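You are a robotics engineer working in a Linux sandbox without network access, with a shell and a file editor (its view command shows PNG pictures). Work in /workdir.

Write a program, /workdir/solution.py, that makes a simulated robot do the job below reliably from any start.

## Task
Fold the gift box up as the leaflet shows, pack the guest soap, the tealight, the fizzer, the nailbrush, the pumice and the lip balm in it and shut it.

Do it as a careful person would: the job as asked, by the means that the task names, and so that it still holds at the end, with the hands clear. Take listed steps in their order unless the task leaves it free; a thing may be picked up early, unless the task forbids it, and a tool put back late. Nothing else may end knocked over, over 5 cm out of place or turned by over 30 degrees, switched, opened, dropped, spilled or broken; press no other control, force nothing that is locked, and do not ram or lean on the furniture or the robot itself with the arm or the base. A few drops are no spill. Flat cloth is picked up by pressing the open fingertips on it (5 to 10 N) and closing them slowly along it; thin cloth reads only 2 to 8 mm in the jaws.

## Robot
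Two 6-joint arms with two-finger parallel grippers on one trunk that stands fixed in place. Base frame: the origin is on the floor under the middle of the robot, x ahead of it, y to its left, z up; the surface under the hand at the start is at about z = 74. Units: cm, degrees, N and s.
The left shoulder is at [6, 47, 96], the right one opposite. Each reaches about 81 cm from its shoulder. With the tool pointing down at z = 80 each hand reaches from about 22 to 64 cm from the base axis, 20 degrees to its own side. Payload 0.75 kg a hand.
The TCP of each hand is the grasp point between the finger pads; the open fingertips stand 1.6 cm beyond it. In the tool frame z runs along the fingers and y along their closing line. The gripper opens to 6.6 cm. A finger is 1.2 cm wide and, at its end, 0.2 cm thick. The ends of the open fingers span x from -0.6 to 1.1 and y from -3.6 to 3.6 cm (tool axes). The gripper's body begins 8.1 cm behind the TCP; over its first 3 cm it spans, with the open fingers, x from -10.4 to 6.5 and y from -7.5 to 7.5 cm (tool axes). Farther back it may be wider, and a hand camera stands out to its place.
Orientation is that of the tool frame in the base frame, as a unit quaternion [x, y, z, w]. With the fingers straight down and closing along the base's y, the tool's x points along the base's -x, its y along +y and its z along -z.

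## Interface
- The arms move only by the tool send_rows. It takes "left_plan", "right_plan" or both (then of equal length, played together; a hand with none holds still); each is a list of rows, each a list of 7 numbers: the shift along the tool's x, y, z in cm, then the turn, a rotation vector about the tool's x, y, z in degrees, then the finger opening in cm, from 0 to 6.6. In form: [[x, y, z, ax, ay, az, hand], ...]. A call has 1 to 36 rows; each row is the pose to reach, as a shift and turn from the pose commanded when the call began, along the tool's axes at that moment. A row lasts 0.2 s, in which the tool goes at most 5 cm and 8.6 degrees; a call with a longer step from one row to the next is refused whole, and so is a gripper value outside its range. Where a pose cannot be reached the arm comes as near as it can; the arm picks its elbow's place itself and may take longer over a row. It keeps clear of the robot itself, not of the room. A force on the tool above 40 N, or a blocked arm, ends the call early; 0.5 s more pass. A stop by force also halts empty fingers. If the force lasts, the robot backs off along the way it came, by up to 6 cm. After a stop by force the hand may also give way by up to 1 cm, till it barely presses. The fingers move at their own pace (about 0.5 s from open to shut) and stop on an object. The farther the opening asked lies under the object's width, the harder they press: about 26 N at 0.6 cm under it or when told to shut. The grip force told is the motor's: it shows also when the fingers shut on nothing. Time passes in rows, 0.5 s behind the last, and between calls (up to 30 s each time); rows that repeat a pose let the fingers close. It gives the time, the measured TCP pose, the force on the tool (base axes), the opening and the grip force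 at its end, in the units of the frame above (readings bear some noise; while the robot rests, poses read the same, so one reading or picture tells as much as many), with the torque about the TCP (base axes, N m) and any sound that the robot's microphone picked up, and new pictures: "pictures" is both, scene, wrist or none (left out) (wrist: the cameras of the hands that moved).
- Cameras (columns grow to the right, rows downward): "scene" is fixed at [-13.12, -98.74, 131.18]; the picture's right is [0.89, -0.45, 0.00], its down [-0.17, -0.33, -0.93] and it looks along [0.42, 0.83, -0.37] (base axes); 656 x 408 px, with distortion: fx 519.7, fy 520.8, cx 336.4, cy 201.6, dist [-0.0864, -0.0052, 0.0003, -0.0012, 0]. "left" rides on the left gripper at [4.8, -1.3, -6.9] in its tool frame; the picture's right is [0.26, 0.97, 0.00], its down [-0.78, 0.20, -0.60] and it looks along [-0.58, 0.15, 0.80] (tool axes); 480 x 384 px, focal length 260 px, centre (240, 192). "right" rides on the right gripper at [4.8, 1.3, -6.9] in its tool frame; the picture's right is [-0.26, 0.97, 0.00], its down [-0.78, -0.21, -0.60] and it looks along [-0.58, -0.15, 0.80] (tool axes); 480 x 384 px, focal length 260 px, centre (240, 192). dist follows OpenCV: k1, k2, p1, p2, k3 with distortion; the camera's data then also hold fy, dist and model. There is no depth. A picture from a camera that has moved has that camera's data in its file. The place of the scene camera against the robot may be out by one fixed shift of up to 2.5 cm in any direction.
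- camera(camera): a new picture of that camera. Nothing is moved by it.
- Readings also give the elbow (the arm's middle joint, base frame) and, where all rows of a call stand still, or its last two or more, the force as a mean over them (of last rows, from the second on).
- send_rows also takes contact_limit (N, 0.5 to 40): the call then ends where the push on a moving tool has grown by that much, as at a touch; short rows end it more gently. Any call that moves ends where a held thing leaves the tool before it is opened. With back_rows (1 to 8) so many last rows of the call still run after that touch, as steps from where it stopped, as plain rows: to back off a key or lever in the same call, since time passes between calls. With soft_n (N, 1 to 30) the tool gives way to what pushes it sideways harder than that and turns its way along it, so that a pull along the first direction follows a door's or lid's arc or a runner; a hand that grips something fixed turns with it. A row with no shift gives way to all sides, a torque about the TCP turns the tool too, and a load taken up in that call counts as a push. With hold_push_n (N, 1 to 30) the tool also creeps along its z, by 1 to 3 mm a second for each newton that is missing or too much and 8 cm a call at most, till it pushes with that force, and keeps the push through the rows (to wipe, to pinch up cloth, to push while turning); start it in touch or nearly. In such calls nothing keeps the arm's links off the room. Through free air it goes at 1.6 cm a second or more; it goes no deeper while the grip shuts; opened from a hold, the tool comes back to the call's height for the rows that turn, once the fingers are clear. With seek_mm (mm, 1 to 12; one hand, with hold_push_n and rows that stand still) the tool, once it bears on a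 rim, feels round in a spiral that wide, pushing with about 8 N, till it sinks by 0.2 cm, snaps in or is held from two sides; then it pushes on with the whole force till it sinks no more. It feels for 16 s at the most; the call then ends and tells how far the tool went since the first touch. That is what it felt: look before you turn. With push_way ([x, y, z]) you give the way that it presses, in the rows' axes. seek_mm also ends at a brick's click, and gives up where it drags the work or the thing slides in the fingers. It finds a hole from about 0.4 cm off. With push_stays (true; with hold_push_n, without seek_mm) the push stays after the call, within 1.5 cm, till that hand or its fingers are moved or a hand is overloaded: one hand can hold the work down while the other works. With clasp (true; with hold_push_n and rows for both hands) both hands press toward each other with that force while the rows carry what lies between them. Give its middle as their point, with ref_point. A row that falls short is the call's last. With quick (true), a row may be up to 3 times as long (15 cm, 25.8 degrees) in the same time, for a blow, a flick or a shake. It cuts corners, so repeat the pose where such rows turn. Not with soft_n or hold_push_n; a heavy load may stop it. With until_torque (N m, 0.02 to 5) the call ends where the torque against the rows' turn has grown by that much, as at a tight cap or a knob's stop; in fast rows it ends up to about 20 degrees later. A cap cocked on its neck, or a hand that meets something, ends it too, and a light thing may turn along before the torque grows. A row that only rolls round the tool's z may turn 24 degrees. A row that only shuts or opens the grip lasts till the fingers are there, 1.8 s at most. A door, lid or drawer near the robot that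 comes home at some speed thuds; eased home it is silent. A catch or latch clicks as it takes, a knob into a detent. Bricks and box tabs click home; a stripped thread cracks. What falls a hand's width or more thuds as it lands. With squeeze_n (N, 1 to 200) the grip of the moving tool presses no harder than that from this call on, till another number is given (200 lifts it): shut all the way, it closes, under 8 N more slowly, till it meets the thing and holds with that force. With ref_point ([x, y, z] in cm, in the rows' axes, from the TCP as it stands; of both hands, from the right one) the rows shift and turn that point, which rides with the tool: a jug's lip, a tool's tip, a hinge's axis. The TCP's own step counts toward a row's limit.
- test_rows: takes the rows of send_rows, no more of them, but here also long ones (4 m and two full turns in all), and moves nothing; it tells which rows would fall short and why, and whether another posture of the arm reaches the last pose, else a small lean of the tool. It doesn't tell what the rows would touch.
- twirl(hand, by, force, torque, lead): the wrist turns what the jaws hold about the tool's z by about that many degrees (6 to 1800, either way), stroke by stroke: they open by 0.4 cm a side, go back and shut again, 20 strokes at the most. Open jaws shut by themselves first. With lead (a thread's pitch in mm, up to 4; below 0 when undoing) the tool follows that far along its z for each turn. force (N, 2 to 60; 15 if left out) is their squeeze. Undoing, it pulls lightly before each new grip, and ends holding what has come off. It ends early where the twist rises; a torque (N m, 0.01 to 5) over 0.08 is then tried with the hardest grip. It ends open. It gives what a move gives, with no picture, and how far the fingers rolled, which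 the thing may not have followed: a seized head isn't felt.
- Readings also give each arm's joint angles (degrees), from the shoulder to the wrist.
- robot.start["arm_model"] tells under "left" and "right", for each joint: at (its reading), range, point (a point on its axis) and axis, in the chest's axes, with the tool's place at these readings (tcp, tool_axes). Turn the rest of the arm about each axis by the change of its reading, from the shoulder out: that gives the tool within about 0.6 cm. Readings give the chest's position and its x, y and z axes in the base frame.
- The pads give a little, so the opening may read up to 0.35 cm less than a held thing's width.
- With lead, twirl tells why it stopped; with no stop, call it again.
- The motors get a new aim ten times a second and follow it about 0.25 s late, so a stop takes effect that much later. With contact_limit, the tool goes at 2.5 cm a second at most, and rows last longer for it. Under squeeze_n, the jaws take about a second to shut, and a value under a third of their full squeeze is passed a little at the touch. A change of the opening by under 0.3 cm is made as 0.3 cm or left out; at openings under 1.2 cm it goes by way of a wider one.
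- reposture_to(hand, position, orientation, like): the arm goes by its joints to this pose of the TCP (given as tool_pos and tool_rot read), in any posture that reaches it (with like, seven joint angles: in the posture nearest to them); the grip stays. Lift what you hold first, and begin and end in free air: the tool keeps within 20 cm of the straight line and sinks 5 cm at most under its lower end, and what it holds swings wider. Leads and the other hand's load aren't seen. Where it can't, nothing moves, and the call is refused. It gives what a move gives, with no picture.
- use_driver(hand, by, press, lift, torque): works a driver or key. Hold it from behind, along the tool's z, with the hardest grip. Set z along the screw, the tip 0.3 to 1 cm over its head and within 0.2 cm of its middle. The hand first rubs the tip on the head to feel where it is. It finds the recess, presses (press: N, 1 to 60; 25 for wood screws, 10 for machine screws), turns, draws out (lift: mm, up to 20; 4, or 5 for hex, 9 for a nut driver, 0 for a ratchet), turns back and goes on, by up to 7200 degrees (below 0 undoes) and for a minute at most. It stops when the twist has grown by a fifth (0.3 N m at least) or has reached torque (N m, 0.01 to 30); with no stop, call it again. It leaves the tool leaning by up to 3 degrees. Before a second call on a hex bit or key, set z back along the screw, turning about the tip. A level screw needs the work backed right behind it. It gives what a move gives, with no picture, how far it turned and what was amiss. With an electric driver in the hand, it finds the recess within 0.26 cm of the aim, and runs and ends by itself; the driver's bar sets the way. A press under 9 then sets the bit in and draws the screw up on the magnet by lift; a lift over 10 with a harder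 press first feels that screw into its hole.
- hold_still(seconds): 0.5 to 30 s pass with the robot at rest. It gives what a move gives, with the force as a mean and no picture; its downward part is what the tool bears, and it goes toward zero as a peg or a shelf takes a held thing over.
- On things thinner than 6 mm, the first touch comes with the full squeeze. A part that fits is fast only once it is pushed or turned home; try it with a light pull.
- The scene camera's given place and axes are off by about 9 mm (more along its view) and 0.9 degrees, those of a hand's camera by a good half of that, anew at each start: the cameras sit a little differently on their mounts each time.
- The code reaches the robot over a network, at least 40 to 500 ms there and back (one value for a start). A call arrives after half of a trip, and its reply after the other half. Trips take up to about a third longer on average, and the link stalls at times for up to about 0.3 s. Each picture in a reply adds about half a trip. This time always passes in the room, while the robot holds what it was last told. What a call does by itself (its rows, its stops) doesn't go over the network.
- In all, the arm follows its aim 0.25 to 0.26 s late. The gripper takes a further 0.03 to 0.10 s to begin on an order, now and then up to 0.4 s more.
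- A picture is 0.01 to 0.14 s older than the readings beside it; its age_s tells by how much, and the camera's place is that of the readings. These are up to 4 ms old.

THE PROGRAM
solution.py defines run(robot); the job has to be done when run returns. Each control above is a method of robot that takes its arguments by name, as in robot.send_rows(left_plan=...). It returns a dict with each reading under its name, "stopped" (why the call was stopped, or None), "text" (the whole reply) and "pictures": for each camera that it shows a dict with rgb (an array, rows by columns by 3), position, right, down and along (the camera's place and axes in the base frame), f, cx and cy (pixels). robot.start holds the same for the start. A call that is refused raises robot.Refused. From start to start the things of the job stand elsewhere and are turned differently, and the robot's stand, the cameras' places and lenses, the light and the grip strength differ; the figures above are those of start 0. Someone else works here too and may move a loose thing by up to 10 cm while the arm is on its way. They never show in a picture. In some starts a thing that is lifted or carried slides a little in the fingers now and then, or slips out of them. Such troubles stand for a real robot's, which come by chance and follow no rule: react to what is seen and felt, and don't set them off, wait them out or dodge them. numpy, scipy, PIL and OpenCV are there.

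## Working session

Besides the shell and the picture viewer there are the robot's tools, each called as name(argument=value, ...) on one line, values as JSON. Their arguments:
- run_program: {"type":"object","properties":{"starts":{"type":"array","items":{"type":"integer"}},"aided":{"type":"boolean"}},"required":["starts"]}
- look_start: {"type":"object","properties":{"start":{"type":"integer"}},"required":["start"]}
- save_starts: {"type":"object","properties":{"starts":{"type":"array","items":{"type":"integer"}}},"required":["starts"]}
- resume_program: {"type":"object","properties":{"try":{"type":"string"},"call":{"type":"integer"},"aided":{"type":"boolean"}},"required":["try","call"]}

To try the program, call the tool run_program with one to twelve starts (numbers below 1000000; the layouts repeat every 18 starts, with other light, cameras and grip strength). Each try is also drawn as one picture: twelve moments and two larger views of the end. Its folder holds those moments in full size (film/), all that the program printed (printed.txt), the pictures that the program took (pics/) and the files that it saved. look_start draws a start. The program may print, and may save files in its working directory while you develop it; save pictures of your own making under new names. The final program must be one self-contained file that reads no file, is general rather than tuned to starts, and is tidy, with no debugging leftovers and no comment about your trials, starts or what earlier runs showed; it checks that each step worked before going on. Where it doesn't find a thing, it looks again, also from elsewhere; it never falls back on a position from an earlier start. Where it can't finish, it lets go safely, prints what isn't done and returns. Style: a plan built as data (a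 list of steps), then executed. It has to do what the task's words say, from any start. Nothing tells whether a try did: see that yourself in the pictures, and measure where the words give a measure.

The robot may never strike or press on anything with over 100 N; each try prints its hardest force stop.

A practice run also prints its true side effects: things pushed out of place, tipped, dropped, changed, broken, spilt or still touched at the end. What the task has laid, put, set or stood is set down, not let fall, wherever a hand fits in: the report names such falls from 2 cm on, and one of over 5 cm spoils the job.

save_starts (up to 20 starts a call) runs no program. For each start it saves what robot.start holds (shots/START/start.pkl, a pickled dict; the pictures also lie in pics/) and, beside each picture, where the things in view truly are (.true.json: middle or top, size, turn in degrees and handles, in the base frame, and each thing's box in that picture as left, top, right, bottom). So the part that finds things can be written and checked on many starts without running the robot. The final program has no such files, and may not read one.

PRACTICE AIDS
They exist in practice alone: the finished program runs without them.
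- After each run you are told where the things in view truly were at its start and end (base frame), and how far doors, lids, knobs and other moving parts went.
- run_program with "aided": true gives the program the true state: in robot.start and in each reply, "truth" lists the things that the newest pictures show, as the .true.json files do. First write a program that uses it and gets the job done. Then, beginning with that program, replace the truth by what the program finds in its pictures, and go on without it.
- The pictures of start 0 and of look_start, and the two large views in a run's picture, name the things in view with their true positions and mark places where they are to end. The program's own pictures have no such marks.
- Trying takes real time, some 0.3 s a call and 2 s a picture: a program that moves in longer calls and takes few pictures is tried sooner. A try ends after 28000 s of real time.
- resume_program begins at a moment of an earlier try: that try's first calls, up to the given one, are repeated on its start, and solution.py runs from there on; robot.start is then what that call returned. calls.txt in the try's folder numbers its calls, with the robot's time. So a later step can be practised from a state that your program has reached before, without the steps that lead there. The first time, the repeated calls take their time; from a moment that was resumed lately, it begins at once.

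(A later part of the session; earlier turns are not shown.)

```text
truly, at the end (base frame, cm): gift box middle [37.1, -2.0, 74.1], turned -171.0 degrees; guest soap middle [41.9, -4.0, 75.2], turned 98.0 degrees; gift box inside top [37.2, -2.2, 74.3], turned -171.0 degrees; tealight middle [36.0, 0.7, 75.1], turned 84.0 degrees; fizzer middle [31.7, -0.4, 75.2], turned -84.0 degrees; nailbrush middle [37.2, -5.2, 75.2], turned -81.0 degrees; pumice middle [32.6, -6.2, 75.2], turned 99.0 degrees; lip balm middle [41.3, 2.0, 75.2], turned 14.0 degrees; gift box back wall middle [38.3, -9.4, 76.5], turned to 87.5 degrees (shut 90.0, open 0.0); gift box right back ear middle [31.8, -10.0, 76.5], turned to 89.4 degrees (shut 90.0, open 0.0); gift box left back ear middle [44.7, -8.0, 76.5], turned to 89.4 degrees (shut 90.0, open 0.0); gift box wall top middle [36.0, 5.0, 78.9], turned to 80.5 degrees (shut 90.0, open 0.0); gift box lid middle [37.2, -2.7, 78.5], turned to 95.3 degrees (shut 90.0, open 0.0); gift box front wall middle [36.0, 5.3, 76.5], turned to 89.5 degrees (shut 90.0, open 0.0); gift box inner wall middle [36.1, 4.6, 76.6], turned to 98.5 degrees (shut 90.0, open 0.0); gift box right side middle [28.1, -3.4, 76.5], turned to 90.2 degrees (shut 90.0, open 0.0)
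truly, parts that move: gift box lid flap turns from 90 (shut) to 0 (open) degrees: 0 at the start, 0 to 121.3 on the way, 84.4 at the end; gift box lid turns from 90 (shut) to 0 (open) degrees: 0 at the start, -0.5 to 95.3 on the way, 95.3 at the end; gift box right lid wing turns from 90 (shut) to 0 (open) degrees: 0 at the start, 0 to 172 on the way, 89 at the end; gift box left lid wing turns from 90 (shut) to 0 (open) degrees: 0 at the start, 0 to 172 on the way, 90.5 at the end; gift box back wall turns from 90 (shut) to 0 (open) degrees: -0 at the start, -0 to 90.5 on the way, 87.5 at the end; gift box right back ear turns from 90 (shut) to 0 (open) degrees: 0 at the start, -78.9 to 166.7 on the way, 89.4 at the end; gift box right front ear turns from 90 (shut) to 0 (open) degrees: -0 at the start, -78.9 to 94.1 on the way, 89.6 at the end; gift box inner wall turns from 90 (shut) to 0 (open) degrees: 0 at the start, -1.2 to 109.9 on the way, 98.5 at the end
Trying to pack the pumice: the pumice is not in the fingers.
Trying to shut the lid: the lid does not stay shut.
The box is folded, packed and shut.

start 172: the program ran to its end; ended at 1331 s after 534 calls; force stops 0; side effects: none; picture: runs/081_start172/film.png
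truly, at the start (base frame, cm): gift box middle [33.7, -1.3, 74.1], turned -160.0 degrees; guest soap middle [29.0, 24.0, 74.9], turned 144.0 degrees; gift box inside top [33.7, -1.5, 74.3], turned -160.0 degrees; tealight middle [40.0, 23.4, 74.8], turned 177.0 degrees; fizzer middle [46.4, 22.3, 74.9], turned -63.0 degrees; nailbrush middle [34.4, -38.4, 74.9], turned -28.0 degrees; pumice middle [53.2, -33.5, 74.9], turned -71.0 degrees; lip balm middle [44.8, -44.4, 74.9], turned -175.0 degrees; gift box left front ear middle [41.1, 11.9, 74.1], turned to -0.0 degrees (shut 90.0, open 0.0); gift box wall top middle [29.5, 10.4, 74.1], turned to -0.0 degrees (shut 90.0, open 0.0); gift box inner wall middle [28.6, 12.9, 74.1], turned to 0.0 degrees (shut 90.0, open 0.0); gift box front wall middle [30.4, 7.9, 74.1], turned to -0.0 degrees (shut 90.0, open 0.0); gift box left side middle [44.5, 2.5, 74.1], turned to 0.0 degrees (shut 90.0, open 0.0); gift box lid middle [40.1, -19.3, 74.1], turned to 0.0 degrees (shut 90.0, open 0.0); gift box right lid wing middle [30.3, -23.1, 74.1], turned to 0.0 degrees (shut 90.0, open 0.0); gift box back wall middle [37.0, -10.6, 74.1], turned to -0.0 degrees (shut 90.0, open 0.0)
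truly, at the end (base frame, cm): gift box middle [37.7, -6.9, 74.1], turned -176.0 degrees; guest soap middle [44.7, -10.6, 75.2], turned 95.0 degrees; gift box inside top [37.7, -7.1, 74.3], turned -176.0 degrees; tealight middle [44.4, -6.8, 76.0], turned -100.0 degrees; fizzer middle [31.5, -4.5, 75.2], turned 25.0 degrees; nailbrush middle [37.8, -10.2, 75.2], turned 94.0 degrees; pumice middle [33.1, -10.4, 75.2], turned 94.0 degrees; lip balm middle [40.9, -3.4, 75.2], turned 29.0 degrees; gift box back wall middle [38.2, -14.4, 76.5], turned to 87.4 degrees (shut 90.0, open 0.0); gift box left back ear middle [44.7, -13.5, 76.5], turned to 89.4 degrees (shut 90.0, open 0.0); gift box right back ear middle [31.7, -14.5, 76.5], turned to 89.4 degrees (shut 90.0, open 0.0); gift box lid middle [37.7, -7.6, 78.6], turned to 94.8 degrees (shut 90.0, open 0.0); gift box left lid wing middle [46.4, -6.7, 76.8], turned to 89.2 degrees (shut 90.0, open 0.0); gift box right lid wing middle [29.0, -8.0, 76.8], turned to 88.2 degrees (shut 90.0, open 0.0); gift box left side middle [46.8, -6.2, 76.5], turned to 89.7 degrees (shut 90.0, open 0.0); gift box right side middle [28.5, -7.6, 76.5], turned to 89.7 degrees (shut 90.0, open 0.0)
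truly, parts that move: gift box left front ear turns from 90 (shut) to 0 (open) degrees: -0 at the start, -77.2 to 152.9 on the way, 89.6 at the end; gift box wall top turns from 90 (shut) to 0 (open) degrees: -0 at the start, -0 to 98.6 on the way, 81.4 at the end; gift box inner wall turns from 90 (shut) to 0 (open) degrees: 0 at the start, 0 to 109.6 on the way, 97.6 at the end; gift box front wall turns from 90 (shut) to 0 (open) degrees: -0 at the start, -0 to 90.6 on the way, 89.5 at the end; gift box left side turns from 90 (shut) to 0 (open) degrees: 0 at the start, 0 to 160.5 on the way, 89.7 at the end; gift box lid turns from 90 (shut) to 0 (open) degrees: 0 at the start, -0.7 to 94.8 on the way, 94.8 at the end; gift box right lid wing turns from 90 (shut) to 0 (open) degrees: 0 at the start, 0 to 172 on the way, 88.2 at the end; gift box back wall turns from 90 (shut) to 0 (open) degrees: -0 at the start, -0.2 to 90.5 on the way, 87.4 at the end
Trying to pack the guest soap: the guest soap is not in the fingers.
Trying to pack the fizzer: stopped in row 7 (left hand): the held thing left the tool; the commanded pose is now the measured one.
Trying to pack the fizzer: the box is not made out.
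Trying to pack the fizzer: the box is not made out.
Trying to pack the fizzer: the fizzer is not in the fingers.
The box is folded, packed and shut.

start 174: the program ran to its end; ended at 1090 s after 439 calls; force stops 0; side effects: none; picture: runs/081_start174/film.png
truly, at the start (base frame, cm): gift box middle [43.9, 0.7, 74.1], turned 27.0 degrees; guest soap middle [59.8, 27.6, 74.9], turned -12.0 degrees; gift box inside top [43.8, 0.9, 74.3], turned 27.0 degrees; tealight middle [47.8, 32.7, 74.8], turned -120.0 degrees; fizzer middle [40.1, 36.8, 74.9], turned 67.0 degrees; nailbrush middle [47.6, -35.4, 74.9], turned -120.0 degrees; pumice middle [34.0, -40.3, 74.9], turned 164.0 degrees; lip balm middle [36.2, -29.7, 74.9], turned 48.0 degrees; gift box left front ear middle [38.1, -13.4, 74.1], turned to -0.0 degrees (shut 90.0, open 0.0); gift box left side middle [33.6, -4.5, 74.1], turned to 0.0 degrees (shut 90.0, open 0.0); gift box lid middle [35.3, 17.7, 74.1], turned to 0.0 degrees (shut 90.0, open 0.0); gift box front wall middle [48.3, -8.0, 74.1], turned to -0.0 degrees (shut 90.0, open 0.0); gift box back wall middle [39.5, 9.4, 74.1], turned to -0.0 degrees (shut 90.0, open 0.0); gift box left lid wing middle [25.8, 13.2, 74.1], turned to 0.0 degrees (shut 90.0, open 0.0); gift box wall top middle [49.5, -10.4, 74.1], turned to -0.0 degrees (shut 90.0, open 0.0); gift box left back ear middle [29.3, 4.2, 74.1], turned to 0.0 degrees (shut 90.0, open 0.0)
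truly, at the end (base frame, cm): gift box middle [36.4, -6.9, 74.1], turned 1.0 degrees; gift box wall top middle [36.6, -14.0, 78.9], turned to 80.5 degrees (shut 90.0, open 0.0); gift box front wall middle [36.6, -14.4, 76.5], turned to 89.5 degrees (shut 90.0, open 0.0); gift box inner wall middle [36.6, -13.7, 76.7], turned to 98.5 degrees (shut 90.0, open 0.0); gift box lid middle [36.4, -6.2, 78.5], turned to 95.2 degrees (shut 90.0, open 0.0); gift box right side middle [45.6, -6.7, 76.5], turned to 89.7 degrees (shut 90.0, open 0.0); gift box left lid wing middle [27.8, -6.7, 76.7], turned to 91.5 degrees (shut 90.0, open 0.0); gift box left side middle [27.3, -7.2, 76.5], turned to 90.7 degrees (shut 90.0, open 0.0)
truly, parts that move: gift box left front ear turns from 90 (shut) to 0 (open) degrees: -0 at the start, -78.9 to 168.1 on the way, 89.6 at the end; gift box left side turns from 90 (shut) to 0 (open) degrees: 0 at the start, 0 to 161.5 on the way, 90.7 at the end; gift box lid turns from 90 (shut) to 0 (open) degrees: 0 at the start, -0.4 to 95.2 on the way, 95.2 at the end; gift box front wall turns from 90 (shut) to 0 (open) degrees: -0 at the start, -0 to 90.6 on the way, 89.5 at the end; gift box back wall turns from 90 (shut) to 0 (open) degrees: -0 at the start, -0 to 90.5 on the way, 87.5 at the end; gift box left lid wing turns from 90 (shut) to 0 (open) degrees: 0 at the start, 0 to 172 on the way, 91.5 at the end; gift box wall top turns from 90 (shut) to 0 (open) degrees: -0 at the start, -0 to 98.7 on the way, 80.5 at the end; gift box left back ear turns from 90 (shut) to 0 (open) degrees: 0 at the start, -78.9 to 170.3 on the way, 89.5 at the end
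The box is folded, packed and shut.
```

```bash
cd /workdir; grep -n "def " src/i_folds.py src/k_steps.py src/j_work.py | cut -c1-150; sed -n '/^def lock_front/,/^def raise_back/p' src/k_steps.py; ls runs/081_start157/pics | wc -l; ls runs/081_start157/pics | grep png | tr '\n' ' '
```

```text
src/i_folds.py:5:def torque(panel, angle, rest=0.0):
src/i_folds.py:13:def bearing(box, point, rise, force, states):
src/i_folds.py:20:def holding(box, x, y, force, states=()):
src/i_folds.py:28:def sliding(box, place):
src/i_folds.py:38:def carrying(box, side, place):
src/i_folds.py:42:    def at(share, opening, out=2.4):
src/i_folds.py:52:def prying(box, panel, along, hinge, push, overhang):
src/i_folds.py:74:def bending(box, panel, along, under, angle):
src/i_folds.py:79:    def at(a, share=1.0):
src/i_folds.py:98:def sweeping(box, ear, angle):
src/i_folds.py:102:    def at(a, away=0.0, push=1.0):
src/i_folds.py:120:def rolling(box, ease=0.0):
src/i_folds.py:127:    def tilted(angle):
src/i_folds.py:130:    def round_wall(wall, away, back=0.0):
src/i_folds.py:162:def astride(box, height, opening, down=0.0, out=0.0, tilt=0.0):
src/i_folds.py:168:def on_front(box, height, force=0.0):
src/i_folds.py:173:def rearing(box, angle):
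src/i_folds.py:175:    def at(a, force, away=0.0):
src/i_folds.py:188:def on_lid(box, wall, lid, reach, force, away=0.0):
src/i_folds.py:195:def on_flap(box, lid, flap, away=0.0):
src/i_folds.py:204:def under_lid(box, wall, lid, force, away=0.0):
src/i_folds.py:211:def uprighting(box):
src/i_folds.py:222:def steadying(box, x, force, states):
src/i_folds.py:227:def lowering(box):
src/i_folds.py:239:def tucking(box, fold):
src/i_folds.py:252:def leaving(box):
src/i_folds.py:259:def pressing(box, lid, force, away=0.0):
src/i_folds.py:263:def patting(box):
src/i_folds.py:269:def shutting(box):
src/i_folds.py:274:def handling(box, point, turns, opening):
src/k_steps.py:8:def chart_table(bench):
src/k_steps.py:26:def table_side(arm, edge):
src/k_steps.py:30:def side_of(panel):
src/k_steps.py:34:def overhang(bench, box, panel, along):
src/k_steps.py:40:def pry(bench, arm, turn_of_hand, panel, along, hinge, push):
src/k_steps.py:76:def lifted(box, panel):
src/k_steps.py:90:def lid_is_free(bench, box):
src/k_steps.py:97:def fold_up(bench, panel, fold, station):
src/k_steps.py:105:    def make(box):
src/k_steps.py:139:def turn_in(bench, ear, station):
src/k_steps.py:167:def square_side(bench, arm, stroke, turn_of_hand, side):
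src/k_steps.py:177:def front_shut(box):
src/k_steps.py:181:def work_wall(bench, worker, touches, speed=3, rest=1, **options):
src/k_steps.py:192:def roll_over(bench, worker):
src/k_steps.py:209:def pinch_front(bench, worker):
src/k_steps.py:221:def click_front(bench, worker):
src/k_steps.py:242:def lock_front(bench, station):
src/k_steps.py:268:def raise_back(bench, bend, least, station):
src/k_steps.py:270:    def make(box):
src/k_steps.py:285:def set_down(bench, station):
src/k_steps.py:299:def shutting_strokes(box):
src/k_steps.py:304:def lid_under(bench, arm):
src/k_steps.py:310:def tuck_flap(bench, station):
src/k_steps.py:339:def pat_lid(bench, arm, stroke, turn_of_hand):
src/k_steps.py:350:def shut_lid(bench, station):
src/k_steps.py:373:def inside(box, place):
src/k_steps.py:377:def off_lid(box, places):
src/k_steps.py:383:def contents(bench, box):
src/k_steps.py:387:def sight_ware(bench, views, name, reach=3):
src/k_steps.py:402:def search(bench, name):
src/k_steps.py:420:def seek(bench, name):
src/k_steps.py:430:def slot_place(box, slot):
src/k_steps.py:434:def lean_of(turns):
src/k_steps.py:447:    def width(self):
src/k_steps.py:450:    def held_by(self, arm):
src/k_steps.py:453:    def stroke(self, box, place, play):
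src/k_steps.py:459:    def taking(self, box, place):
src/k_steps.py:462:    def putting(self, box):
src/k_steps.py:466:def share_haul(bench, box, haul):
src/k_steps.py:484:def grip(bench, haul, arm, stroke, turn_of_hand):
src/k_steps.py:497:def take_ware(bench, haul):
src/k_steps.py:523:def bring(bench, arm, stroke, turn_of_hand, **options):
src/k_steps.py:527:def lay_ware(bench, haul, arm, stroke, turn_of_hand):
src/k_steps.py:539:def carry_ware(bench, haul):
src/k_steps.py:563:def fetch(bench, name):
src/k_steps.py:578:def pack(bench, name, slot):
src/j_work.py:14:    def __init__(self, hands):
src/j_work.py:26:    def things(self, without=None):
src/j_work.py:30:    def blocks(self, spare=0.0):
src/j_work.py:37:    def leg(self, arm, begin, end, opening, blocks, want=1.5):
src/j_work.py:47:    def route(self, arm, q, opening, spare, want=1.5):
src/j_work.py:51:        def ways_out(joints, gap):
src/j_work.py:80:    def play(self, plans, rest=0, **options):
src/j_work.py:84:    def travel(self, arm, q, opening, spare=0.0, picture=False):
src/j_work.py:98:    def park(self, arm):
src/j_work.py:102:    def withdraw(self, arm):
src/j_work.py:115:    def recover(self):
src/j_work.py:125:    def expect(self, angles, doubt):
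src/j_work.py:129:    def glance(self, arm, search=False):
src/j_work.py:142:    def look(self, *panels, busy=None):
src/j_work.py:167:    def arrive(self, arm, stroke, turn_of_hand):
src/j_work.py:179:    def check_place(self, planned):
src/j_work.py:183:    def scout(self, arm, targets, count, ranges):
src/j_work.py:196:    def aim(self, arm, stroke, turn_of_hand, touch):
src/j_work.py:200:    def run(self, arm, stroke, turn_of_hand, touches, speed=5.0, rest=1, **options):
src/j_work.py:216:    def miss(self, arm, stroke, touch):
src/j_work.py:221:    def steps_to(self, arm, stroke, turn_of_hand, touch):
src/j_work.py:233:    def drive(self, arm, stroke, turn_of_hand, touches):
src/j_work.py:245:    def run_both(self, workers, pairs):
src/j_work.py:254:    def enter(self, arm, stroke, turn_of_hand, **options):
src/j_work.py:258:    def put_hold(self, arm, hold, turn_of_hand):
src/j_work.py:271:    def let_go(self):
src/j_work.py:286:    def can_go(self, place):
src/j_work.py:294:    def ferry(self, box, place):
src/j_work.py:303:    def station(self, worth_at, liked):
src/j_work.py:328:    def shift(self, place):
src/j_work.py:348:    def settle(self, worth_at, liked):
src/j_work.py:357:    def prepare(self, make, liked):
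src/j_work.py:361:        def shared(box):
def lock_front(bench, station):
    """Raise the front wall, roll its inner half over the ears and click its tabs into the base."""
    if not front_shut(bench.box):
        bench.hands.clicks = 0
    if bench.hands.clicks:
        return
    if bench.box.angles["front wall"] < 30 and not lifted(bench.box, "inner wall"):
        arm, turn_of_hand = bench.prepare(lambda box: (prying(box, "inner wall", 0, "front wall", 8, False),
                                                       [holding(box, 0, y, 20) for y in (4, 6)]), station)
        pry(bench, arm, turn_of_hand, "inner wall", 0, "front wall", 8)
    arm, turn_of_hand = bench.prepare(lambda box: (rolling(box), [holding(box, 0, y, 22) for y in (1, 3, 5)]), station)
    worker = arm, rolling(bench.box), turn_of_hand
    bench.expect(rolled(50, 70), 90)
    try:
        roll_over(bench, worker)
        bench.turned = None
        pinch_front(bench, worker)
        click_front(bench, worker)
    finally:
        if bench.hands.clicks:
            bench.expect(rolled(89, 179), 1)
    bench.look("front wall")
    if not front_shut(bench.box):
        raise Failed("the front wall is not locked")


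def raise_back(bench, bend, least, station):
164
000_left.png 000_right.png 000_scene.png 003_left.png 003_right.png 005_left.png 005_right.png 006_left.png 006_right.png 008_left.png 008_right.png 009_left.png 009_right.png 011_left.png 011_right.png 012_left.png 012_right.png 017_left.png 018_left.png 020_left.png 022_right.png 024_right.png 025_right.png 028_right.png 035_left.png 041_left.png 041_right.png 047_left.png 047_right.png 049_left.png 076_left.png 081_left.png 090_left.png 091_left.png 097_right.png 104_left.png 104_right.png 109_left.png 109_right.png 111_right.png 130_right.png 133_left.png 141_left.png 143_right.png 149_left.png 154_left.png 157_right.png 163_left.png 168_left.png 171_right.png 177_left.png 182_left.png 182_right.png 186_left.png 186_right.png 188_left.png 191_right.png 196_left.png 252_left.png 254_right.png 259_left.png 307_left.png 309_right.png 315_left.png 365_left.png 367_right.png 373_left.png 403_left.png 405_right.png 410_left.png 440_left.png 442_right.png 447_left.png 493_left.png 495_right.png 500_left.png 524_left.png 526_right.png 532_left.png 560_left.png 562_right.png 567_left.png 
```

View /workdir/runs/081_start157/film.png

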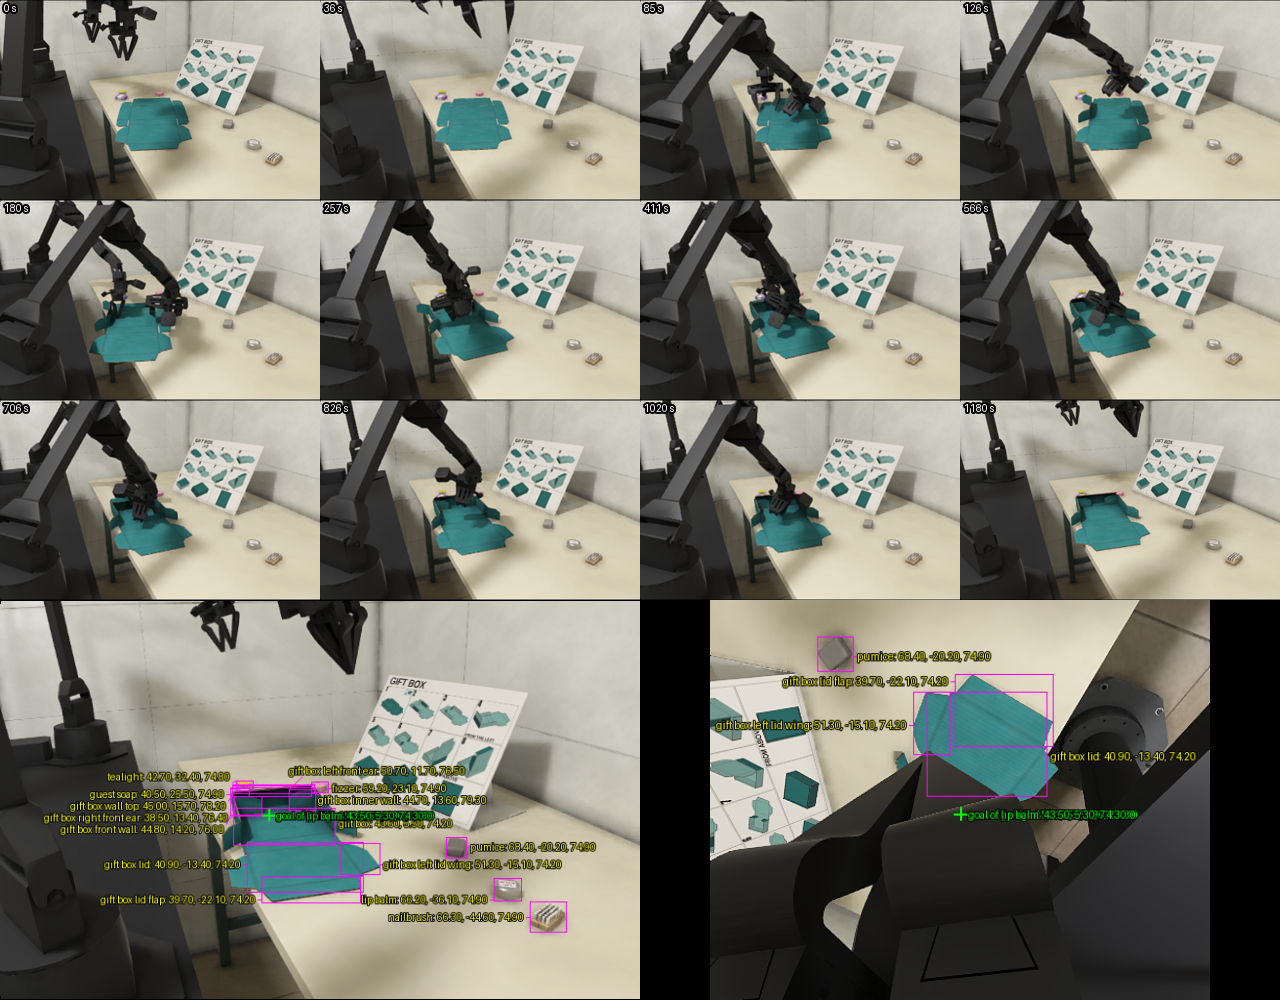

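```bash
cd /workdir; sed -n 1,36p src/i_folds.py; sed -n 118,172p src/i_folds.py; sed -n 176,241p src/k_steps.py; sed -n 123,400p src/j_work.py
```

```text
# ---------------------------------------------------------------- the strokes that fold the box

def torque(panel, angle, rest=0.0):
    """What a crease resists with at an angle, in N cm; up to where it was bent before, it is a spring."""
    rest = max(rest, 0.0)
    before = 13 + rest / 0.6
    return (PANELS[panel].half * np.interp(max(angle, before), (13, 90, 160), (3.2, 3.5, 5.6))
            * np.clip((angle - rest) / (before - rest), 0.05, 1))


def bearing(box, point, rise, force, states):
    """The touches of a hold: open fingers above a point shut and press on it, clear of the box in some states."""
    return [Touch(point + rise * UP, box, opening=WIDE_OPEN), Touch(point + rise * UP, box),
            *(Touch(point + 0.7 * UP, state) for state in (*states, box)),
            Touch(point, box, -5 * UP), Touch(point, box, -force * UP)]


def holding(box, x, y, force, states=()):
    """Shut fingers that press the card to the table. Behind the base they tip the box onto its back wall."""
    laid = box.tipped(int(y > PANELS["back wall"].crease[1]))
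    rise = 8 + laid.tip * (y - PANELS["back wall"].crease[1]) * sin(box.slope)
    first, *touches = bearing(laid, box.point(x, y, CARD), rise, force, states)
    return Stroke([first._replace(box=box), *touches], pointers((20, 30, 38)))


def sliding(box, place):
    """Shut fingers press on the middle of the flat blank and draw it over the table."""
    end = box.at(place)
    begin, stop = box.point(0, 5, CARD), end.point(0, 5, CARD)
    pull = 2.5 * unit(stop - begin) - 7 * UP
    return Stroke([*bearing(box, begin, 8, 7, ())[:3], Touch(begin, box, -7 * UP),
                   Touch(begin, box, pull), Touch(stop, end, pull), Touch(stop, end, -7 * UP),
                   Touch(stop + 0.7 * UP, end), Touch(stop + 7 * UP, end)], pointers((20, 30, 38)))



def rolling(box, ease=0.0):
    """One finger raises the front wall and turns the inner wall over, while the other bears inward on the front wall;
    then they pinch the two together. A wall that is half rolled already is taken between the fingers instead.
    The front wall leans out a little, and by the ease more, while the inner wall passes over the ears."""
    out = box.way(0, -1)
    under, rest = box.point(0, -17.3, 0.3), box.angles["wall top"] + box.angles["inner wall"]

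    def tilted(angle):
        return turn(angle * np.cross(UP, out))

    def round_wall(wall, away, back=0.0):
        now = box.bent({"front wall": wall})
        outer = now.on("front wall", 3, 0, -CARD / 2 - away)
        return Touch(outer + tilted(40) @ (back * UP - WIDE_OPEN * out), now, opening=WIDE_OPEN, pitch=tilted(40))

    if rest > 45:
        begin = box.angles["front wall"]
        touches = [*(round_wall(begin, 0.85, back) for back in (9, 4, 0)),
                   *(round_wall(wall, 0) for wall in np.linspace(begin, 88, 4))]
    else:
        touches = [Touch(under + 1.5 * out + 6 * UP, box, pitch=tilted(40)),
                   Touch(under + 1.5 * out, box, pitch=tilted(40)), Touch(under, box, -2 * out, pitch=tilted(40))]
        for wall, opening in ((25, 0), (40, 1.5), (55, 3.0), (72, 4.5)):
            now = box.bent(rolled(wall, 13))
            touches.append(Touch(now.on("inner wall", 4.63, 0, -CARD / 2) - 1.6 * UP, now,
                                 3.3 * now.frame("inner wall")[1][:, 2], -UP, opening, tilted(40)))
    folds = (30, 90, 40), (50, 88, 40), (70, 86, 35), (90, 86, 25), (110, 87, 10), (128, 89, 0), (143, 90, 0)
    for fold, wall, tilt in folds[sum(int(rest > passed) for passed in (45, 55)):]:
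        now = box.bent(rolled(wall - ease * (60 < fold < 120), fold))
        lever = np.interp(fold, (30, 110, 143), (3.3, 3.4, 4.4))
        normal, point = now.frame("inner wall")[1][:, 2], now.on("inner wall", lever, 0, -CARD / 2)
        force = 24 / lever * normal * torque("inner wall", fold, rest) / torque("inner wall", fold)
        opening = (((now.on("front wall", 4, 0, -CARD / 2) - point) @ out) / cos(tilt)
                   + np.interp(fold, (30, 50, 110), (2, 1.2, 0)))
        if fold > 90:
            force = force * UP - (3 if fold < 120 else 5) * out
        touches.append(Touch(point, now, force, normal, opening, tilted(tilt)))
    for opening, press in ((3.3, 7), (2.5, 2), (1.8, 0), (1.2, 0)):
        touches.append(Touch(box.point(0, opening - 7.55, CARD), now, -press * UP - 4 * out, opening=opening))
    return Stroke(touches, ramps(out, (0,), spins=range(-30, 31, 5)), out, ("front wall", "wall top", "inner wall"))


def astride(box, height, opening, down=0.0, out=0.0, tilt=0.0):
    """The fingers on both sides of the doubled front wall; with a tilt the inner one is the higher."""
    return Touch(box.point(0, opening / 2 - 7.15, height), box, box.way(0, -out, -down), opening=opening,
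                 pitch=turn(box.way(tilt, 0)))


def on_front(box, height, force=0.0):
    """Shut fingers on the front wall's top, or above it."""
    return Touch(box.point(0, -6.85, 5.1 + height), box, -force * UP)



def front_shut(box):
    return box.angles["front wall"] > 82 and box.angles["wall top"] + box.angles["inner wall"] > 168


def work_wall(bench, worker, touches, speed=3, rest=1, **options):
    """Play touches at the front wall. It comes and goes between the fingers, which the robot takes for a lost thing."""
    for _ in range(3):
        try:
            return bench.run(*worker, touches, speed, rest, **options)
        except Failed as trouble:
            if "left the tool" not in str(trouble):
                raise
            touches = touches[-1:]


def roll_over(bench, worker):
    """Raise the front wall and turn its inner half down; where that catches on the ears, ease off and come again."""
    arm, stroke, _ = worker
    work_wall(bench, worker, stroke.touches[1:7])
    for touch in stroke.touches[7:-9]:
        work_wall(bench, worker, [touch])
    for ease in (0, 7, 14, 3):
        for touch in rolling(stroke.touches[0].box, ease).touches[-9:-5]:
            for part in bench.steps_to(*worker, touch):
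                work_wall(bench, worker, [part])
        if bench.miss(arm, stroke, touch)[2] < 1:
            for touch in stroke.touches[-5:]:
                work_wall(bench, worker, [touch])
            return
    raise Failed("the inner wall catches on the ears")


def pinch_front(bench, worker):
    """Pinch the doubled wall shut. Where its tabs jam on the base, a rock of the hand lifts them over it."""
    arm, box = worker[0], bench.box
    work_wall(bench, worker, [astride(box, 0.4, 0.01)], rest=3)
    for push in (4, 4, 8, 8, 12, 12, 14):
        if arm.gap > 1.3:
            work_wall(bench, worker, [astride(box, 0.8, 0.01, -4, push, tilt) for tilt in (-7, 0, 7, 14, 7)]
                      + [astride(box, 0.8, 0.01, 0, 2)], rest=2)
    if arm.gap > 1.3:
        raise Failed("the tabs jam on the base")


def click_front(bench, worker):
    """Press the doubled wall down, held in the fingers or else from above, till both tabs click."""
    arm, box, hands = worker[0], bench.box, bench.hands
    for squeeze in (12, 20, 200):
        if hands.clicks < 2:
            work_wall(bench, worker, [astride(box, max(arm.pose()[0][2] - TABLE, 0.8), 1.6), astride(box, 2.2, 1.6)], 5, 2)
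            work_wall(bench, worker, [astride(box, 2.2, 0.01)], rest=5, squeeze_n=squeeze)
            for down in (8, 14, 20):
                if hands.clicks < 2:
                    work_wall(bench, worker, [astride(box, 2, 0.01, down)], rest=2)
            work_wall(bench, worker, [astride(box, 1.6, 0.01)], 5, 0)
    work_wall(bench, worker, [astride(box, 1.6, 2.4)], 5, 2, squeeze_n=200)
    work_wall(bench, worker, [astride(box, 4, 4), astride(box, 8, WIDE_OPEN)], 5)
    if hands.clicks == 1:
        work_wall(bench, worker, [on_front(box, 3), on_front(box, 2)], 5, 3)
        work_wall(bench, worker, [on_front(box, 0, 8), on_front(box, 0, 16)], rest=2)
        work_wall(bench, worker, [on_front(box, 5)], 6)
    if not hands.clicks:
        raise Failed("the tabs do not click in")


    # ------------------------------------------------------------ keeping the box in sight

    def expect(self, angles, doubt):
        self.box = self.box.bent(angles)
        self.doubts |= dict.fromkeys(angles, doubt)

    def glance(self, arm, search=False):
        """Follow the box in the picture that an arm's camera has now. Says whether it fits."""
        view = self.hands.view(arm)
        box, doubts, share = track(view, self.box, self.doubts, 0.7)
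        for tip in (self.box.tip, 1 - self.box.tip) if 15 < self.box.slope < 60 else (self.box.tip,):
            if share < 0.5 and search:
                lying = self.box.tipped(tip)
                place = match_box(view.card_map(), lying, view.camera[0], 13, 45)
                box, doubts, share = track(view, lying.at(place), self.doubts, 1.2)
        if share >= 0.5:
            self.box, self.doubts = box, {name: doubt and max(doubt, 2.0) for name, doubt in doubts.items()}
        return share >= 0.5

    def look(self, *panels, busy=None):
        """Look at the box, from elsewhere if need be, till it is made out and the angles of some panels are known."""
        arms = [arm for arm in self.hands.arms if arm is not busy and not arm.steady]
        used = []
        for _ in range(4):
            targets = np.concatenate([self.box.corners(name) for name in ("base", *panels)])
            options = []
            for arm in arms:
                q, eyes, seen = vantages(arm, self.hands.other(arm), targets, self.blocks(), (25, 32, 39))
                worth = seen.mean(1) - 0.002 * np.abs(q - arm.aim).max(1)
                for name in panels:
                    sight = self.box.on(name, PANELS[name].length) - eyes
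                    worth += 15 * np.abs(sight @ self.box.frame(name)[1][:, 0]) / np.sum(sight ** 2, 1) / len(panels)
                for eye in used:
                    worth -= np.exp(-np.linalg.norm(eyes - eye, axis=1) / 10)
                options += [(worth.max(), arm, q[worth.argmax()], eyes[worth.argmax()])] if len(q) else []
            if not options:
                break
            _, arm, q, eye = max(options, key=lambda option: option[0])
            used.append(eye)
            self.travel(arm, q, WIDE_OPEN, picture=True)
            if self.glance(arm, search=True) and all(self.doubts[name] < 5 for name in panels):
                return
        raise Failed("the box is not made out")

    def arrive(self, arm, stroke, turn_of_hand):
        """Take a hand to the start of a stroke, and make sure that the box still lies where it did."""
        planned = self.box
        self.enter(arm, stroke, turn_of_hand, picture=True)
        if not self.glance(arm):
            self.look()
            self.check_place(planned)
            if not self.holder:
                self.park(self.hands.other(arm))
            self.enter(arm, stroke, turn_of_hand)
        self.check_place(planned)

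    def check_place(self, planned):
        if np.linalg.norm(wrap(self.box.place - planned.place) / (1.5, 1.5, 8)) > 1 or self.box.tip != planned.tip:
            raise Failed("the box has moved")

    def scout(self, arm, targets, count, ranges):
        """Views from which an arm's camera covers some points of the table."""
        q, _, seen = vantages(arm, self.hands.other(arm), targets, self.blocks(), ranges)
        wanted = np.ones(len(targets))
        for _ in range(min(count, len(q))):
            k = (seen @ wanted / len(targets) - 0.0006 * np.abs(q - arm.aim).max(1)).argmax()
            self.travel(arm, q[k], WIDE_OPEN, picture=True)
            wanted[seen[k]] *= 0.2
            seen[np.abs(q - q[k]).max(1) < 25] = False
            yield self.hands.view(arm)

    # ------------------------------------------------------------ in touch

    def aim(self, arm, stroke, turn_of_hand, touch):
        tip, rot = stroke.pose(touch, turn_of_hand)
        return *arm.pressing(tip + self.depth[arm] * UP, rot, touch.force), touch.opening

    def run(self, arm, stroke, turn_of_hand, touches, speed=5.0, rest=1, **options):
        """Play touches of a stroke, while the holding hand leans against their level push."""
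        plans = {arm: []}
        for touch in touches:
            rows = self.hands.line(arm, [self.aim(arm, stroke, turn_of_hand, touch)], speed, (plans[arm] or [None])[-1])
            plans[arm] += rows
            if self.holder and self.holder[0] is not arm:
                other, hold, held = self.holder
                press = hold.touches[-1]
                press = press._replace(force=press.force - touch.force * (0.6, 0.6, 0))
                begin = plans[other][-1][0] if plans.setdefault(other, []) else other.aim
                end = other.reach(*self.aim(other, hold, held, press)[:2])[0]
                plans[other] += [(begin + (end - begin) * (k + 1) / len(rows), other.opening) for k in range(len(rows))]
        self.play({mover: rows for mover, rows in plans.items()
                   if mover is arm or max(np.abs(q - mover.aim).max() for q, _ in rows) > 0.15}, rest, **options)

    def miss(self, arm, stroke, touch):
        """How far the fingertip is from where a touch wants it."""
        tip, rot = arm.pose()
        return tip - self.depth[arm] * UP - stroke.pose(touch, touch.pitch.T @ rot)[0]

    def steps_to(self, arm, stroke, turn_of_hand, touch):
        """Touches that lead to one in steps so short that the robot is not stopped if the fingertip cannot follow."""
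        shares = np.linspace(0, 1, 11)
        for _ in range(4):
            step = self.aim(arm, stroke, turn_of_hand, touch)[0] - arm.goal[0]
            forces = np.outer(shares, np.linalg.solve(arm.softness(), step)) - arm.force
            share = shares[np.linalg.norm(forces, axis=1) < MOST_FORCE].max(initial=0)
            if share:
                yield touch._replace(point=touch.point - (1 - share) * step)
            if share in (0, 1):
                return

    def drive(self, arm, stroke, turn_of_hand, touches):
        """Play touches one by one and adapt the push so that the fingertip keeps up."""
        extra = 0.0
        for k, touch in enumerate(touches + touches[-1:] * 7):
            for part in self.steps_to(arm, stroke, turn_of_hand, touch.harder(extra)):
                self.run(arm, stroke, turn_of_hand, [part], 6.0, 0)
            way = unit(touch.force)
            lag = -self.miss(arm, stroke, touch) @ way
            extra = np.clip(extra + 0.6 * lag / (way @ arm.softness() @ way), -0.7 * np.linalg.norm(touch.force), 14)
            if k >= len(touches) - 1 and lag < 0.25:
                break

    def run_both(self, workers, pairs):
        """Play pairs of touches with both arms, each with its stroke and its hand's turn."""
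        plans = {arm: [(arm.aim, 0)] for arm, _, _ in workers}
        for pair in pairs:
            for (arm, stroke, turn_of_hand), touch in zip(workers, pair):
                end = arm.reach(*self.aim(arm, stroke, turn_of_hand, touch)[:2])[0]
                plans[arm] += [(q, 0) for q in np.linspace(plans[arm][-1][0], end, 4)[1:]]
        self.play(plans, 1)

    def enter(self, arm, stroke, turn_of_hand, **options):
        first = stroke.touches[0]
        self.travel(arm, arm.reach(*stroke.pose(first, turn_of_hand))[0], first.opening, **options)

    def put_hold(self, arm, hold, turn_of_hand):
        """Press on the box where it now lies, as hard as the hold asks or as the force reading leaves room for."""
        shift = self.box.point(0, 0) - hold.touches[0].box.point(0, 0)
        *touches, press = (touch._replace(point=touch.point + shift) for touch in hold.touches)
        self.box = self.box.tipped(press.box.tip)
        self.run(arm, hold, turn_of_hand, touches[1:2] * 2 + touches[-2:-1], 7 if self.box.tip else 10)
        self.run(arm, hold, turn_of_hand, [touches[-1], press.harder(-8)], 3)
        press = press.harder(np.clip((MOST_HOLD - np.linalg.norm(arm.force)) / 1.25, 3, 8) - 8)
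        self.run(arm, hold, turn_of_hand, [press], 3)
        self.holder = arm, hold._replace(touches=[*touches, press]), turn_of_hand
        arm.steady, arm.drag = True, np.zeros(6)
        self.run(arm, hold, turn_of_hand, [press], rest=0)

    def let_go(self):
        """The holding hand leaves the box, which may rock forward then if it was tipped."""
        if self.holder:
            arm, hold, turn_of_hand = self.holder
            self.park(self.hands.other(arm))
            arm.steady, self.holder = False, None
            self.run(arm, hold, turn_of_hand, [hold.touches[-2], hold.touches[-3], hold.touches[1]], 8, 0)
            if self.box.tip:
                self.run(arm, hold, turn_of_hand, hold.touches[:1], rest=5, pictures="wrist")
                if not self.glance(arm):
                    self.look()
        self.depth = dict.fromkeys(self.hands.arms, 0.0)

    # ------------------------------------------------------------ bringing the box to where the hands can work

    def can_go(self, place):
        """Whether the box stays on the table and off the other things, at a place and on its way there."""
        rim = (edge_points(self.box, np.arange(0, len(EDGE_POINTS), 4))[0] - self.box.point(0, 0))
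        step = vec(*(place - self.box.place)[:2], wrap(place[2] - self.box.place[2]))
        gaps = [distance(rim @ rot_z(share * step[2]).T + self.box.point(0, 0) + share * step * (1, 1, 0),
                         self.things()).min() for share in np.linspace(0, 1, 7)]
        return place[0] > self.edge + 6.5 and min(gaps) >= min(gaps[0], 1.0)

    def ferry(self, box, place):
        """The best worth, arm, stroke and turn of the hand with which the box is taken to a place."""
        sides = [side for side in ("right side", "left side") if box.angles[side] > 75]
        options = [(0.0, None, None, None)]
        for arm, stroke in product(self.hands.arms, [carrying(box, side, place) for side in sides] or [sliding(box, place)]):
            turns, worth = rank(arm, stroke, self.things())
            options += [(worth[0], arm, stroke, turns[0])] if len(turns) else []
        return max(options, key=lambda option: option[0])

    def station(self, worth_at, liked):
        """A place that the box can be taken to, near a liked one, that is worth more than the present one, or None.
        The liked one is given for a lid toward the robot's right."""
        here, flat = self.box.place, max(self.box.angles["right side"], self.box.angles["left side"]) <= 75
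        places = np.array(list(product(np.arange(34, 52, 1.5), np.arange(-15, 16, 2.5), np.arange(140, 221, 10.0))))
        costs = np.linalg.norm((places - liked) / (2, 5, 12), axis=1)
        if cos(here[2]) > 0:
            places = places * (1, -1, -1) + (0, 0, 180)
        if flat:
            costs[np.abs(wrap(places[:, 2] - here[2])) > np.abs(wrap(places[:, 2] - here[2])).min()] = np.inf
            places[:, 2] = here[2]
        costs += 0.3 * np.linalg.norm(wrap(places - here) / (2, 5, 12), axis=1)
        costs[np.linalg.norm(wrap(places - here) / (1, 1, 5), axis=1) < 1] = np.inf
        best, tried = (worth_at(self.box) + 0.03, None), 0
        while best[0] < 0.33 and tried < 40 and np.isfinite(costs.min()):
            place = places[costs.argmin()]
            costs[costs.argmin()] = np.inf
            if self.can_go(place):
                tried += 1
                worth = worth_at(self.box.at(place).tipped(0))
                if worth > best[0] and self.ferry(self.box, place)[0] > 0.1:
                    best = worth, place
                costs += (0.8 if worth < 0.1 else 0.2) * np.exp(-np.sum((wrap(places - place) / (2, 5, 12)) ** 2, 1))
        return best[1]

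    def shift(self, place):
        _, arm, stroke, turn_of_hand = self.ferry(self.box, place)
        if arm is None:
            raise Failed("no hand can take the box")
        self.park(self.hands.other(arm))
        self.arrive(arm, stroke, turn_of_hand)
        touches = stroke.touches[1:]
        self.run(arm, stroke, turn_of_hand, touches[:1], 8, 1)
        self.run(arm, stroke, turn_of_hand, touches[1:2], 8, 0)
        self.run(arm, stroke, turn_of_hand, touches[2:3], 3, 3)
        begin = arm.pose()[0]
        try:
            self.run(arm, stroke, turn_of_hand, touches[3:-2], 4, 2)
        finally:
            done = np.linalg.norm(arm.pose()[0] - begin) / (np.linalg.norm(touches[-3].point - touches[2].point) + 1e-6)
            self.box = self.box.at(place if done > 0.8 else self.box.place + done * wrap(place - self.box.place)).tipped(0)
        self.run(arm, stroke, turn_of_hand, touches[-2:-1], 3, 2)
        self.run(arm, stroke, turn_of_hand, touches[-1:], 8, 0)
        self.look()

    def settle(self, worth_at, liked):
        """Leave the box where it is if the place is worth enough, else take it to a better one."""
        self.let_go()
        for enough in (0.25, 0.15, 0.1):
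            place = None if worth_at(self.box) >= enough else self.station(worth_at, liked)
            if place is None:
                return
            self.shift(place)

    def prepare(self, make, liked):
        """Bring the box to where the stroke and a hold that make gives can be done, put the hold on and bring the
        working hand to its start. Gives that arm and its turn, which is unlike those that failed at this step."""
        @cache
        def shared(box):
            work, holds = make(box)
            if work is None:
                return 0, None
            fresh = np.ones(len(work.turns), bool)
            for failed in self.tried:
                fresh &= np.einsum("nij,ij->n", work.turns, rot_z(box.place[2]) @ failed) < 1 + 2 * cos(12)
            work = work._replace(turns=work.turns[fresh])
            holds = [hold for hold in holds if hold.touches[-1].point[0] > self.edge + 1]
            return *cast(self.hands.arms, work, holds, self.things()), work

        self.settle(lambda box: shared(box)[0], liked)
        if shared(self.box)[1] is None:
            self.tried = []
            raise Failed("no way is found for the hands")
        _, arm, turn_of_hand, held, hold, work = shared(self.box)
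        other = self.hands.other(arm)
        self.turned = rot_z(-self.box.place[2]) @ turn_of_hand
        self.park(arm)
        self.arrive(other, hold, held)
        self.put_hold(other, hold, held)
        self.arrive(arm, work, turn_of_hand)
        return arm, turn_of_hand
```

```bash
cd /workdir; cat src/h_stroke.py; cat dev/build.py; ls dev; python - <<'E'
import cv2,numpy as np
t=[]
for n in "196_left 252_left 254_right 259_left 315_left 373_left 410_left 447_left 500_left 532_left 560_left 567_left".split():
    im=cv2.resize(cv2.imread(f'runs/081_start157/pics/{n}.png'),(360,288)); cv2.putText(im,n,(4,18),0,0.6,(0,0,255),2); t.append(im)
cv2.imwrite('v/a.png',np.vstack([np.hstack(t[i:i+4]) for i in range(0,12,4)]))
E
```

```text
# ---------------------------------------------------------------- strokes: fingertip paths with forces

NONE = np.zeros(3)


class Touch(NamedTuple):
    """A fingertip's place on a path, the box as it is then, the force, the way into what is touched, the opening,
    the hand's turn from that of the stroke, and how far up the finger the card may bear."""
    point: np.ndarray
    box: Box
    force: np.ndarray = NONE
    into: np.ndarray = -UP
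    opening: float = 0.0
    pitch: np.ndarray = np.eye(3)
    span: float = 0.0

    def harder(self, extra):
        return self._replace(force=self.force + extra * unit(self.force))


class Stroke(NamedTuple):
    """A path, the turns of the hand that may do it, the way its working finger faces (none if both work alike),
    the panels it works on, by how much the fingers may be short of room, and the range that each joint wants spare."""
    touches: list
    turns: np.ndarray
    facing: np.ndarray = UP
    panels: tuple = ()
    slack: float = 1e-3
    spare: float = 28.0

    def pose(self, touch, turns):
        """The fingertips' pose at a touch, for one turn of the hand or many."""
        side = -np.sign(turns[..., 1] @ self.facing)[..., None]
        rots = touch.pitch @ turns
        x, y, z = np.moveaxis(touch.into @ rots, -1, 0)
        thick = np.maximum(y * side[..., 0], 0) if touch.opening > 0 else np.abs(y)
        flank = np.maximum(0.21 * x, -0.35 * x) + 0.41 * thick - z
        bulge = 0.47 * np.abs(x) + 0.26 * thick + touch.span * np.maximum(flank, 0)
        return touch.point - side * rots[..., 1] * touch.opening / 2 - touch.into * bulge[..., None], rots


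def ramps(facing, tilts, yaws=(0,), spins=range(-50, 51, 5)):
    """Turns of the hand in which the inner face of a finger looks a level way, tilted up like a ramp."""
    down = [np.array([[0, s, 0], [s, 0, 0], [0, 0, -1]]) for s in (1, -1)]
    return np.array([rot_z(heading(facing) + yaw) @ rot_y(-tilt) @ rot_x(spin) @ hand
                     for tilt in tilts for yaw in yaws for spin in spins for hand in down])


def pointers(leans, toward=(1, 0), spread=180):
    """Turns of the hand in which the fingers lean toward a level way, give or take a spread."""
    return np.array([leaning(heading(toward) + azimuth, lean, roll) for lean in leans
                     for azimuth in np.arange(-spread, spread + 1, 15) for roll in range(-180, 180, 20)])


def swept(stroke, turn_of_hand, arm=None):
    """The balls of a hand along a stroke; with an arm, where it is told to be as it presses."""
    balls = []
    for touch in stroke.touches:
        pose, shape = stroke.pose(touch, turn_of_hand), hand_balls(touch.opening)
        pose = arm.pressing(*pose, touch.force) if arm and touch.force.any() else pose
        balls.append(np.column_stack([placed(shape, *pose), shape[:, 3]]))
    return np.concatenate(balls)


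def rank(arm, stroke, things):
    """The turns of the hand in which an arm can do a stroke, best first, with how good each is (0 to 1)."""
    turns, worth = stroke.turns, np.ones(len(stroke.turns))
    for touch in stroke.touches:
        worth = np.minimum(worth, arm.reach(*stroke.pose(touch, turns))[1] / (0.9 * stroke.spare) - 0.11)
    for touch in stroke.touches:
        turns, worth = turns[worth > 0], worth[worth > 0]
        fine, rough = room(*stroke.pose(touch, turns), touch.opening, touch.box.blocks() + things,
                           touch.box.blocks(stroke.panels) + things)
        worth = np.minimum(worth, np.minimum((fine / stroke.slack + 1) / 2, rough / 2))
    turns, worth = turns[worth > 0], worth[worth > 0]
    order = np.argsort(-worth, kind="stable")
    return turns[order], worth[order]


def cast(arms, work, holds, things):
    """Share a stroke and one of some holds, the earlier the better, out between the arms.
    Gives the worth, the working arm, both hands' turns and the hold."""
    best = 0, None, None, None, None
    for arm, other in (arms, arms[::-1]):
        turns, worth = rank(arm, work, things)
        paths = {}
        for place, hold in enumerate(holds):
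            liking = 0.8 ** place
            if not len(turns) or liking * worth[0] <= best[0]:
                break
            held, held_worth = rank(other, hold, things)
            shape = hand_balls(hold.touches[-1].opening)
            balls = placed(shape, *hold.pose(hold.touches[-1], held))
            for k in np.unique(np.geomspace(1, len(turns), 16).astype(int) - 1):
                if not len(held) or liking * worth[k] <= best[0]:
                    break
                if k not in paths:
                    paths[k] = np.concatenate([swept(work, turns[k]), swept(work, turns[k], arm) - (0, 0, 0, 1.5)])
                gaps = (cdist(balls.reshape(-1, 3), paths[k][:, :3]) - paths[k][:, 3]).min(1).reshape(len(held), -1)
                both = liking * np.minimum(np.minimum(held_worth, worth[k]), (gaps - shape[:, 3]).min(1) / 3)
                if both.max() > best[0]:
                    best = both.max(), arm, turns[k], held[both.argmax()], hold
    return best
# usage: build.py "python settings or file" [run:checkpoint ...]
import sys,glob,base64,zlib,pickle,os
src=''.join(open(f).read() for f in sorted(glob.glob('/workdir/src/*.py')))
state=[]
for a in sys.argv[2:]:
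    run,ck=a.split(':'); raw=open(f'/workdir/runs/{run}/ck_{ck}.pkl','rb').read(); state.append(base64.b64encode(zlib.compress(raw)).decode())
    print(run,'resume call',pickle.loads(raw)['n'])
extra=open(sys.argv[1]).read() if os.path.exists(sys.argv[1]) else sys.argv[1]
out=src+'\nSTATE=%r\n'%state+open('/workdir/dev/harness.py').read()+'\n'+extra+'\n'
compile(out,'solution.py','exec'); open('/workdir/solution.py','w').write(out)
aa.py
bd.py
bot1.py
build.py
calls.py
cam.py
cb.py
ck.py
crop.py
dry.py
ed.py
env.py
feas.pkl
flatfit.py
fr.py
fr2.py
fw.py
harness.py
harness_old.py
hf.py
inb.py
kin.py
layouts.pkl
layouts.py
lg.py
lg.sh
lib0.py
lq.sh
moment.py
mont.py
ov.py
packed.py
pat.py
pp.py
pr.py
rect.py
sd.py
slot.py
sp.sh
t1.py
t10.py
t11.py
t12.py
t13.py
t14.py
t2.py
t20.py
t21.py
t22.py
t3.py
t30.py
t31.py
t32.py
t33.py
t34.py
t4.py
t40.py
t41.py
t42.py
t5.py
t6.py
t7.py
t8.py
t9.py
tables.pkl
tables.py
trk.py
```

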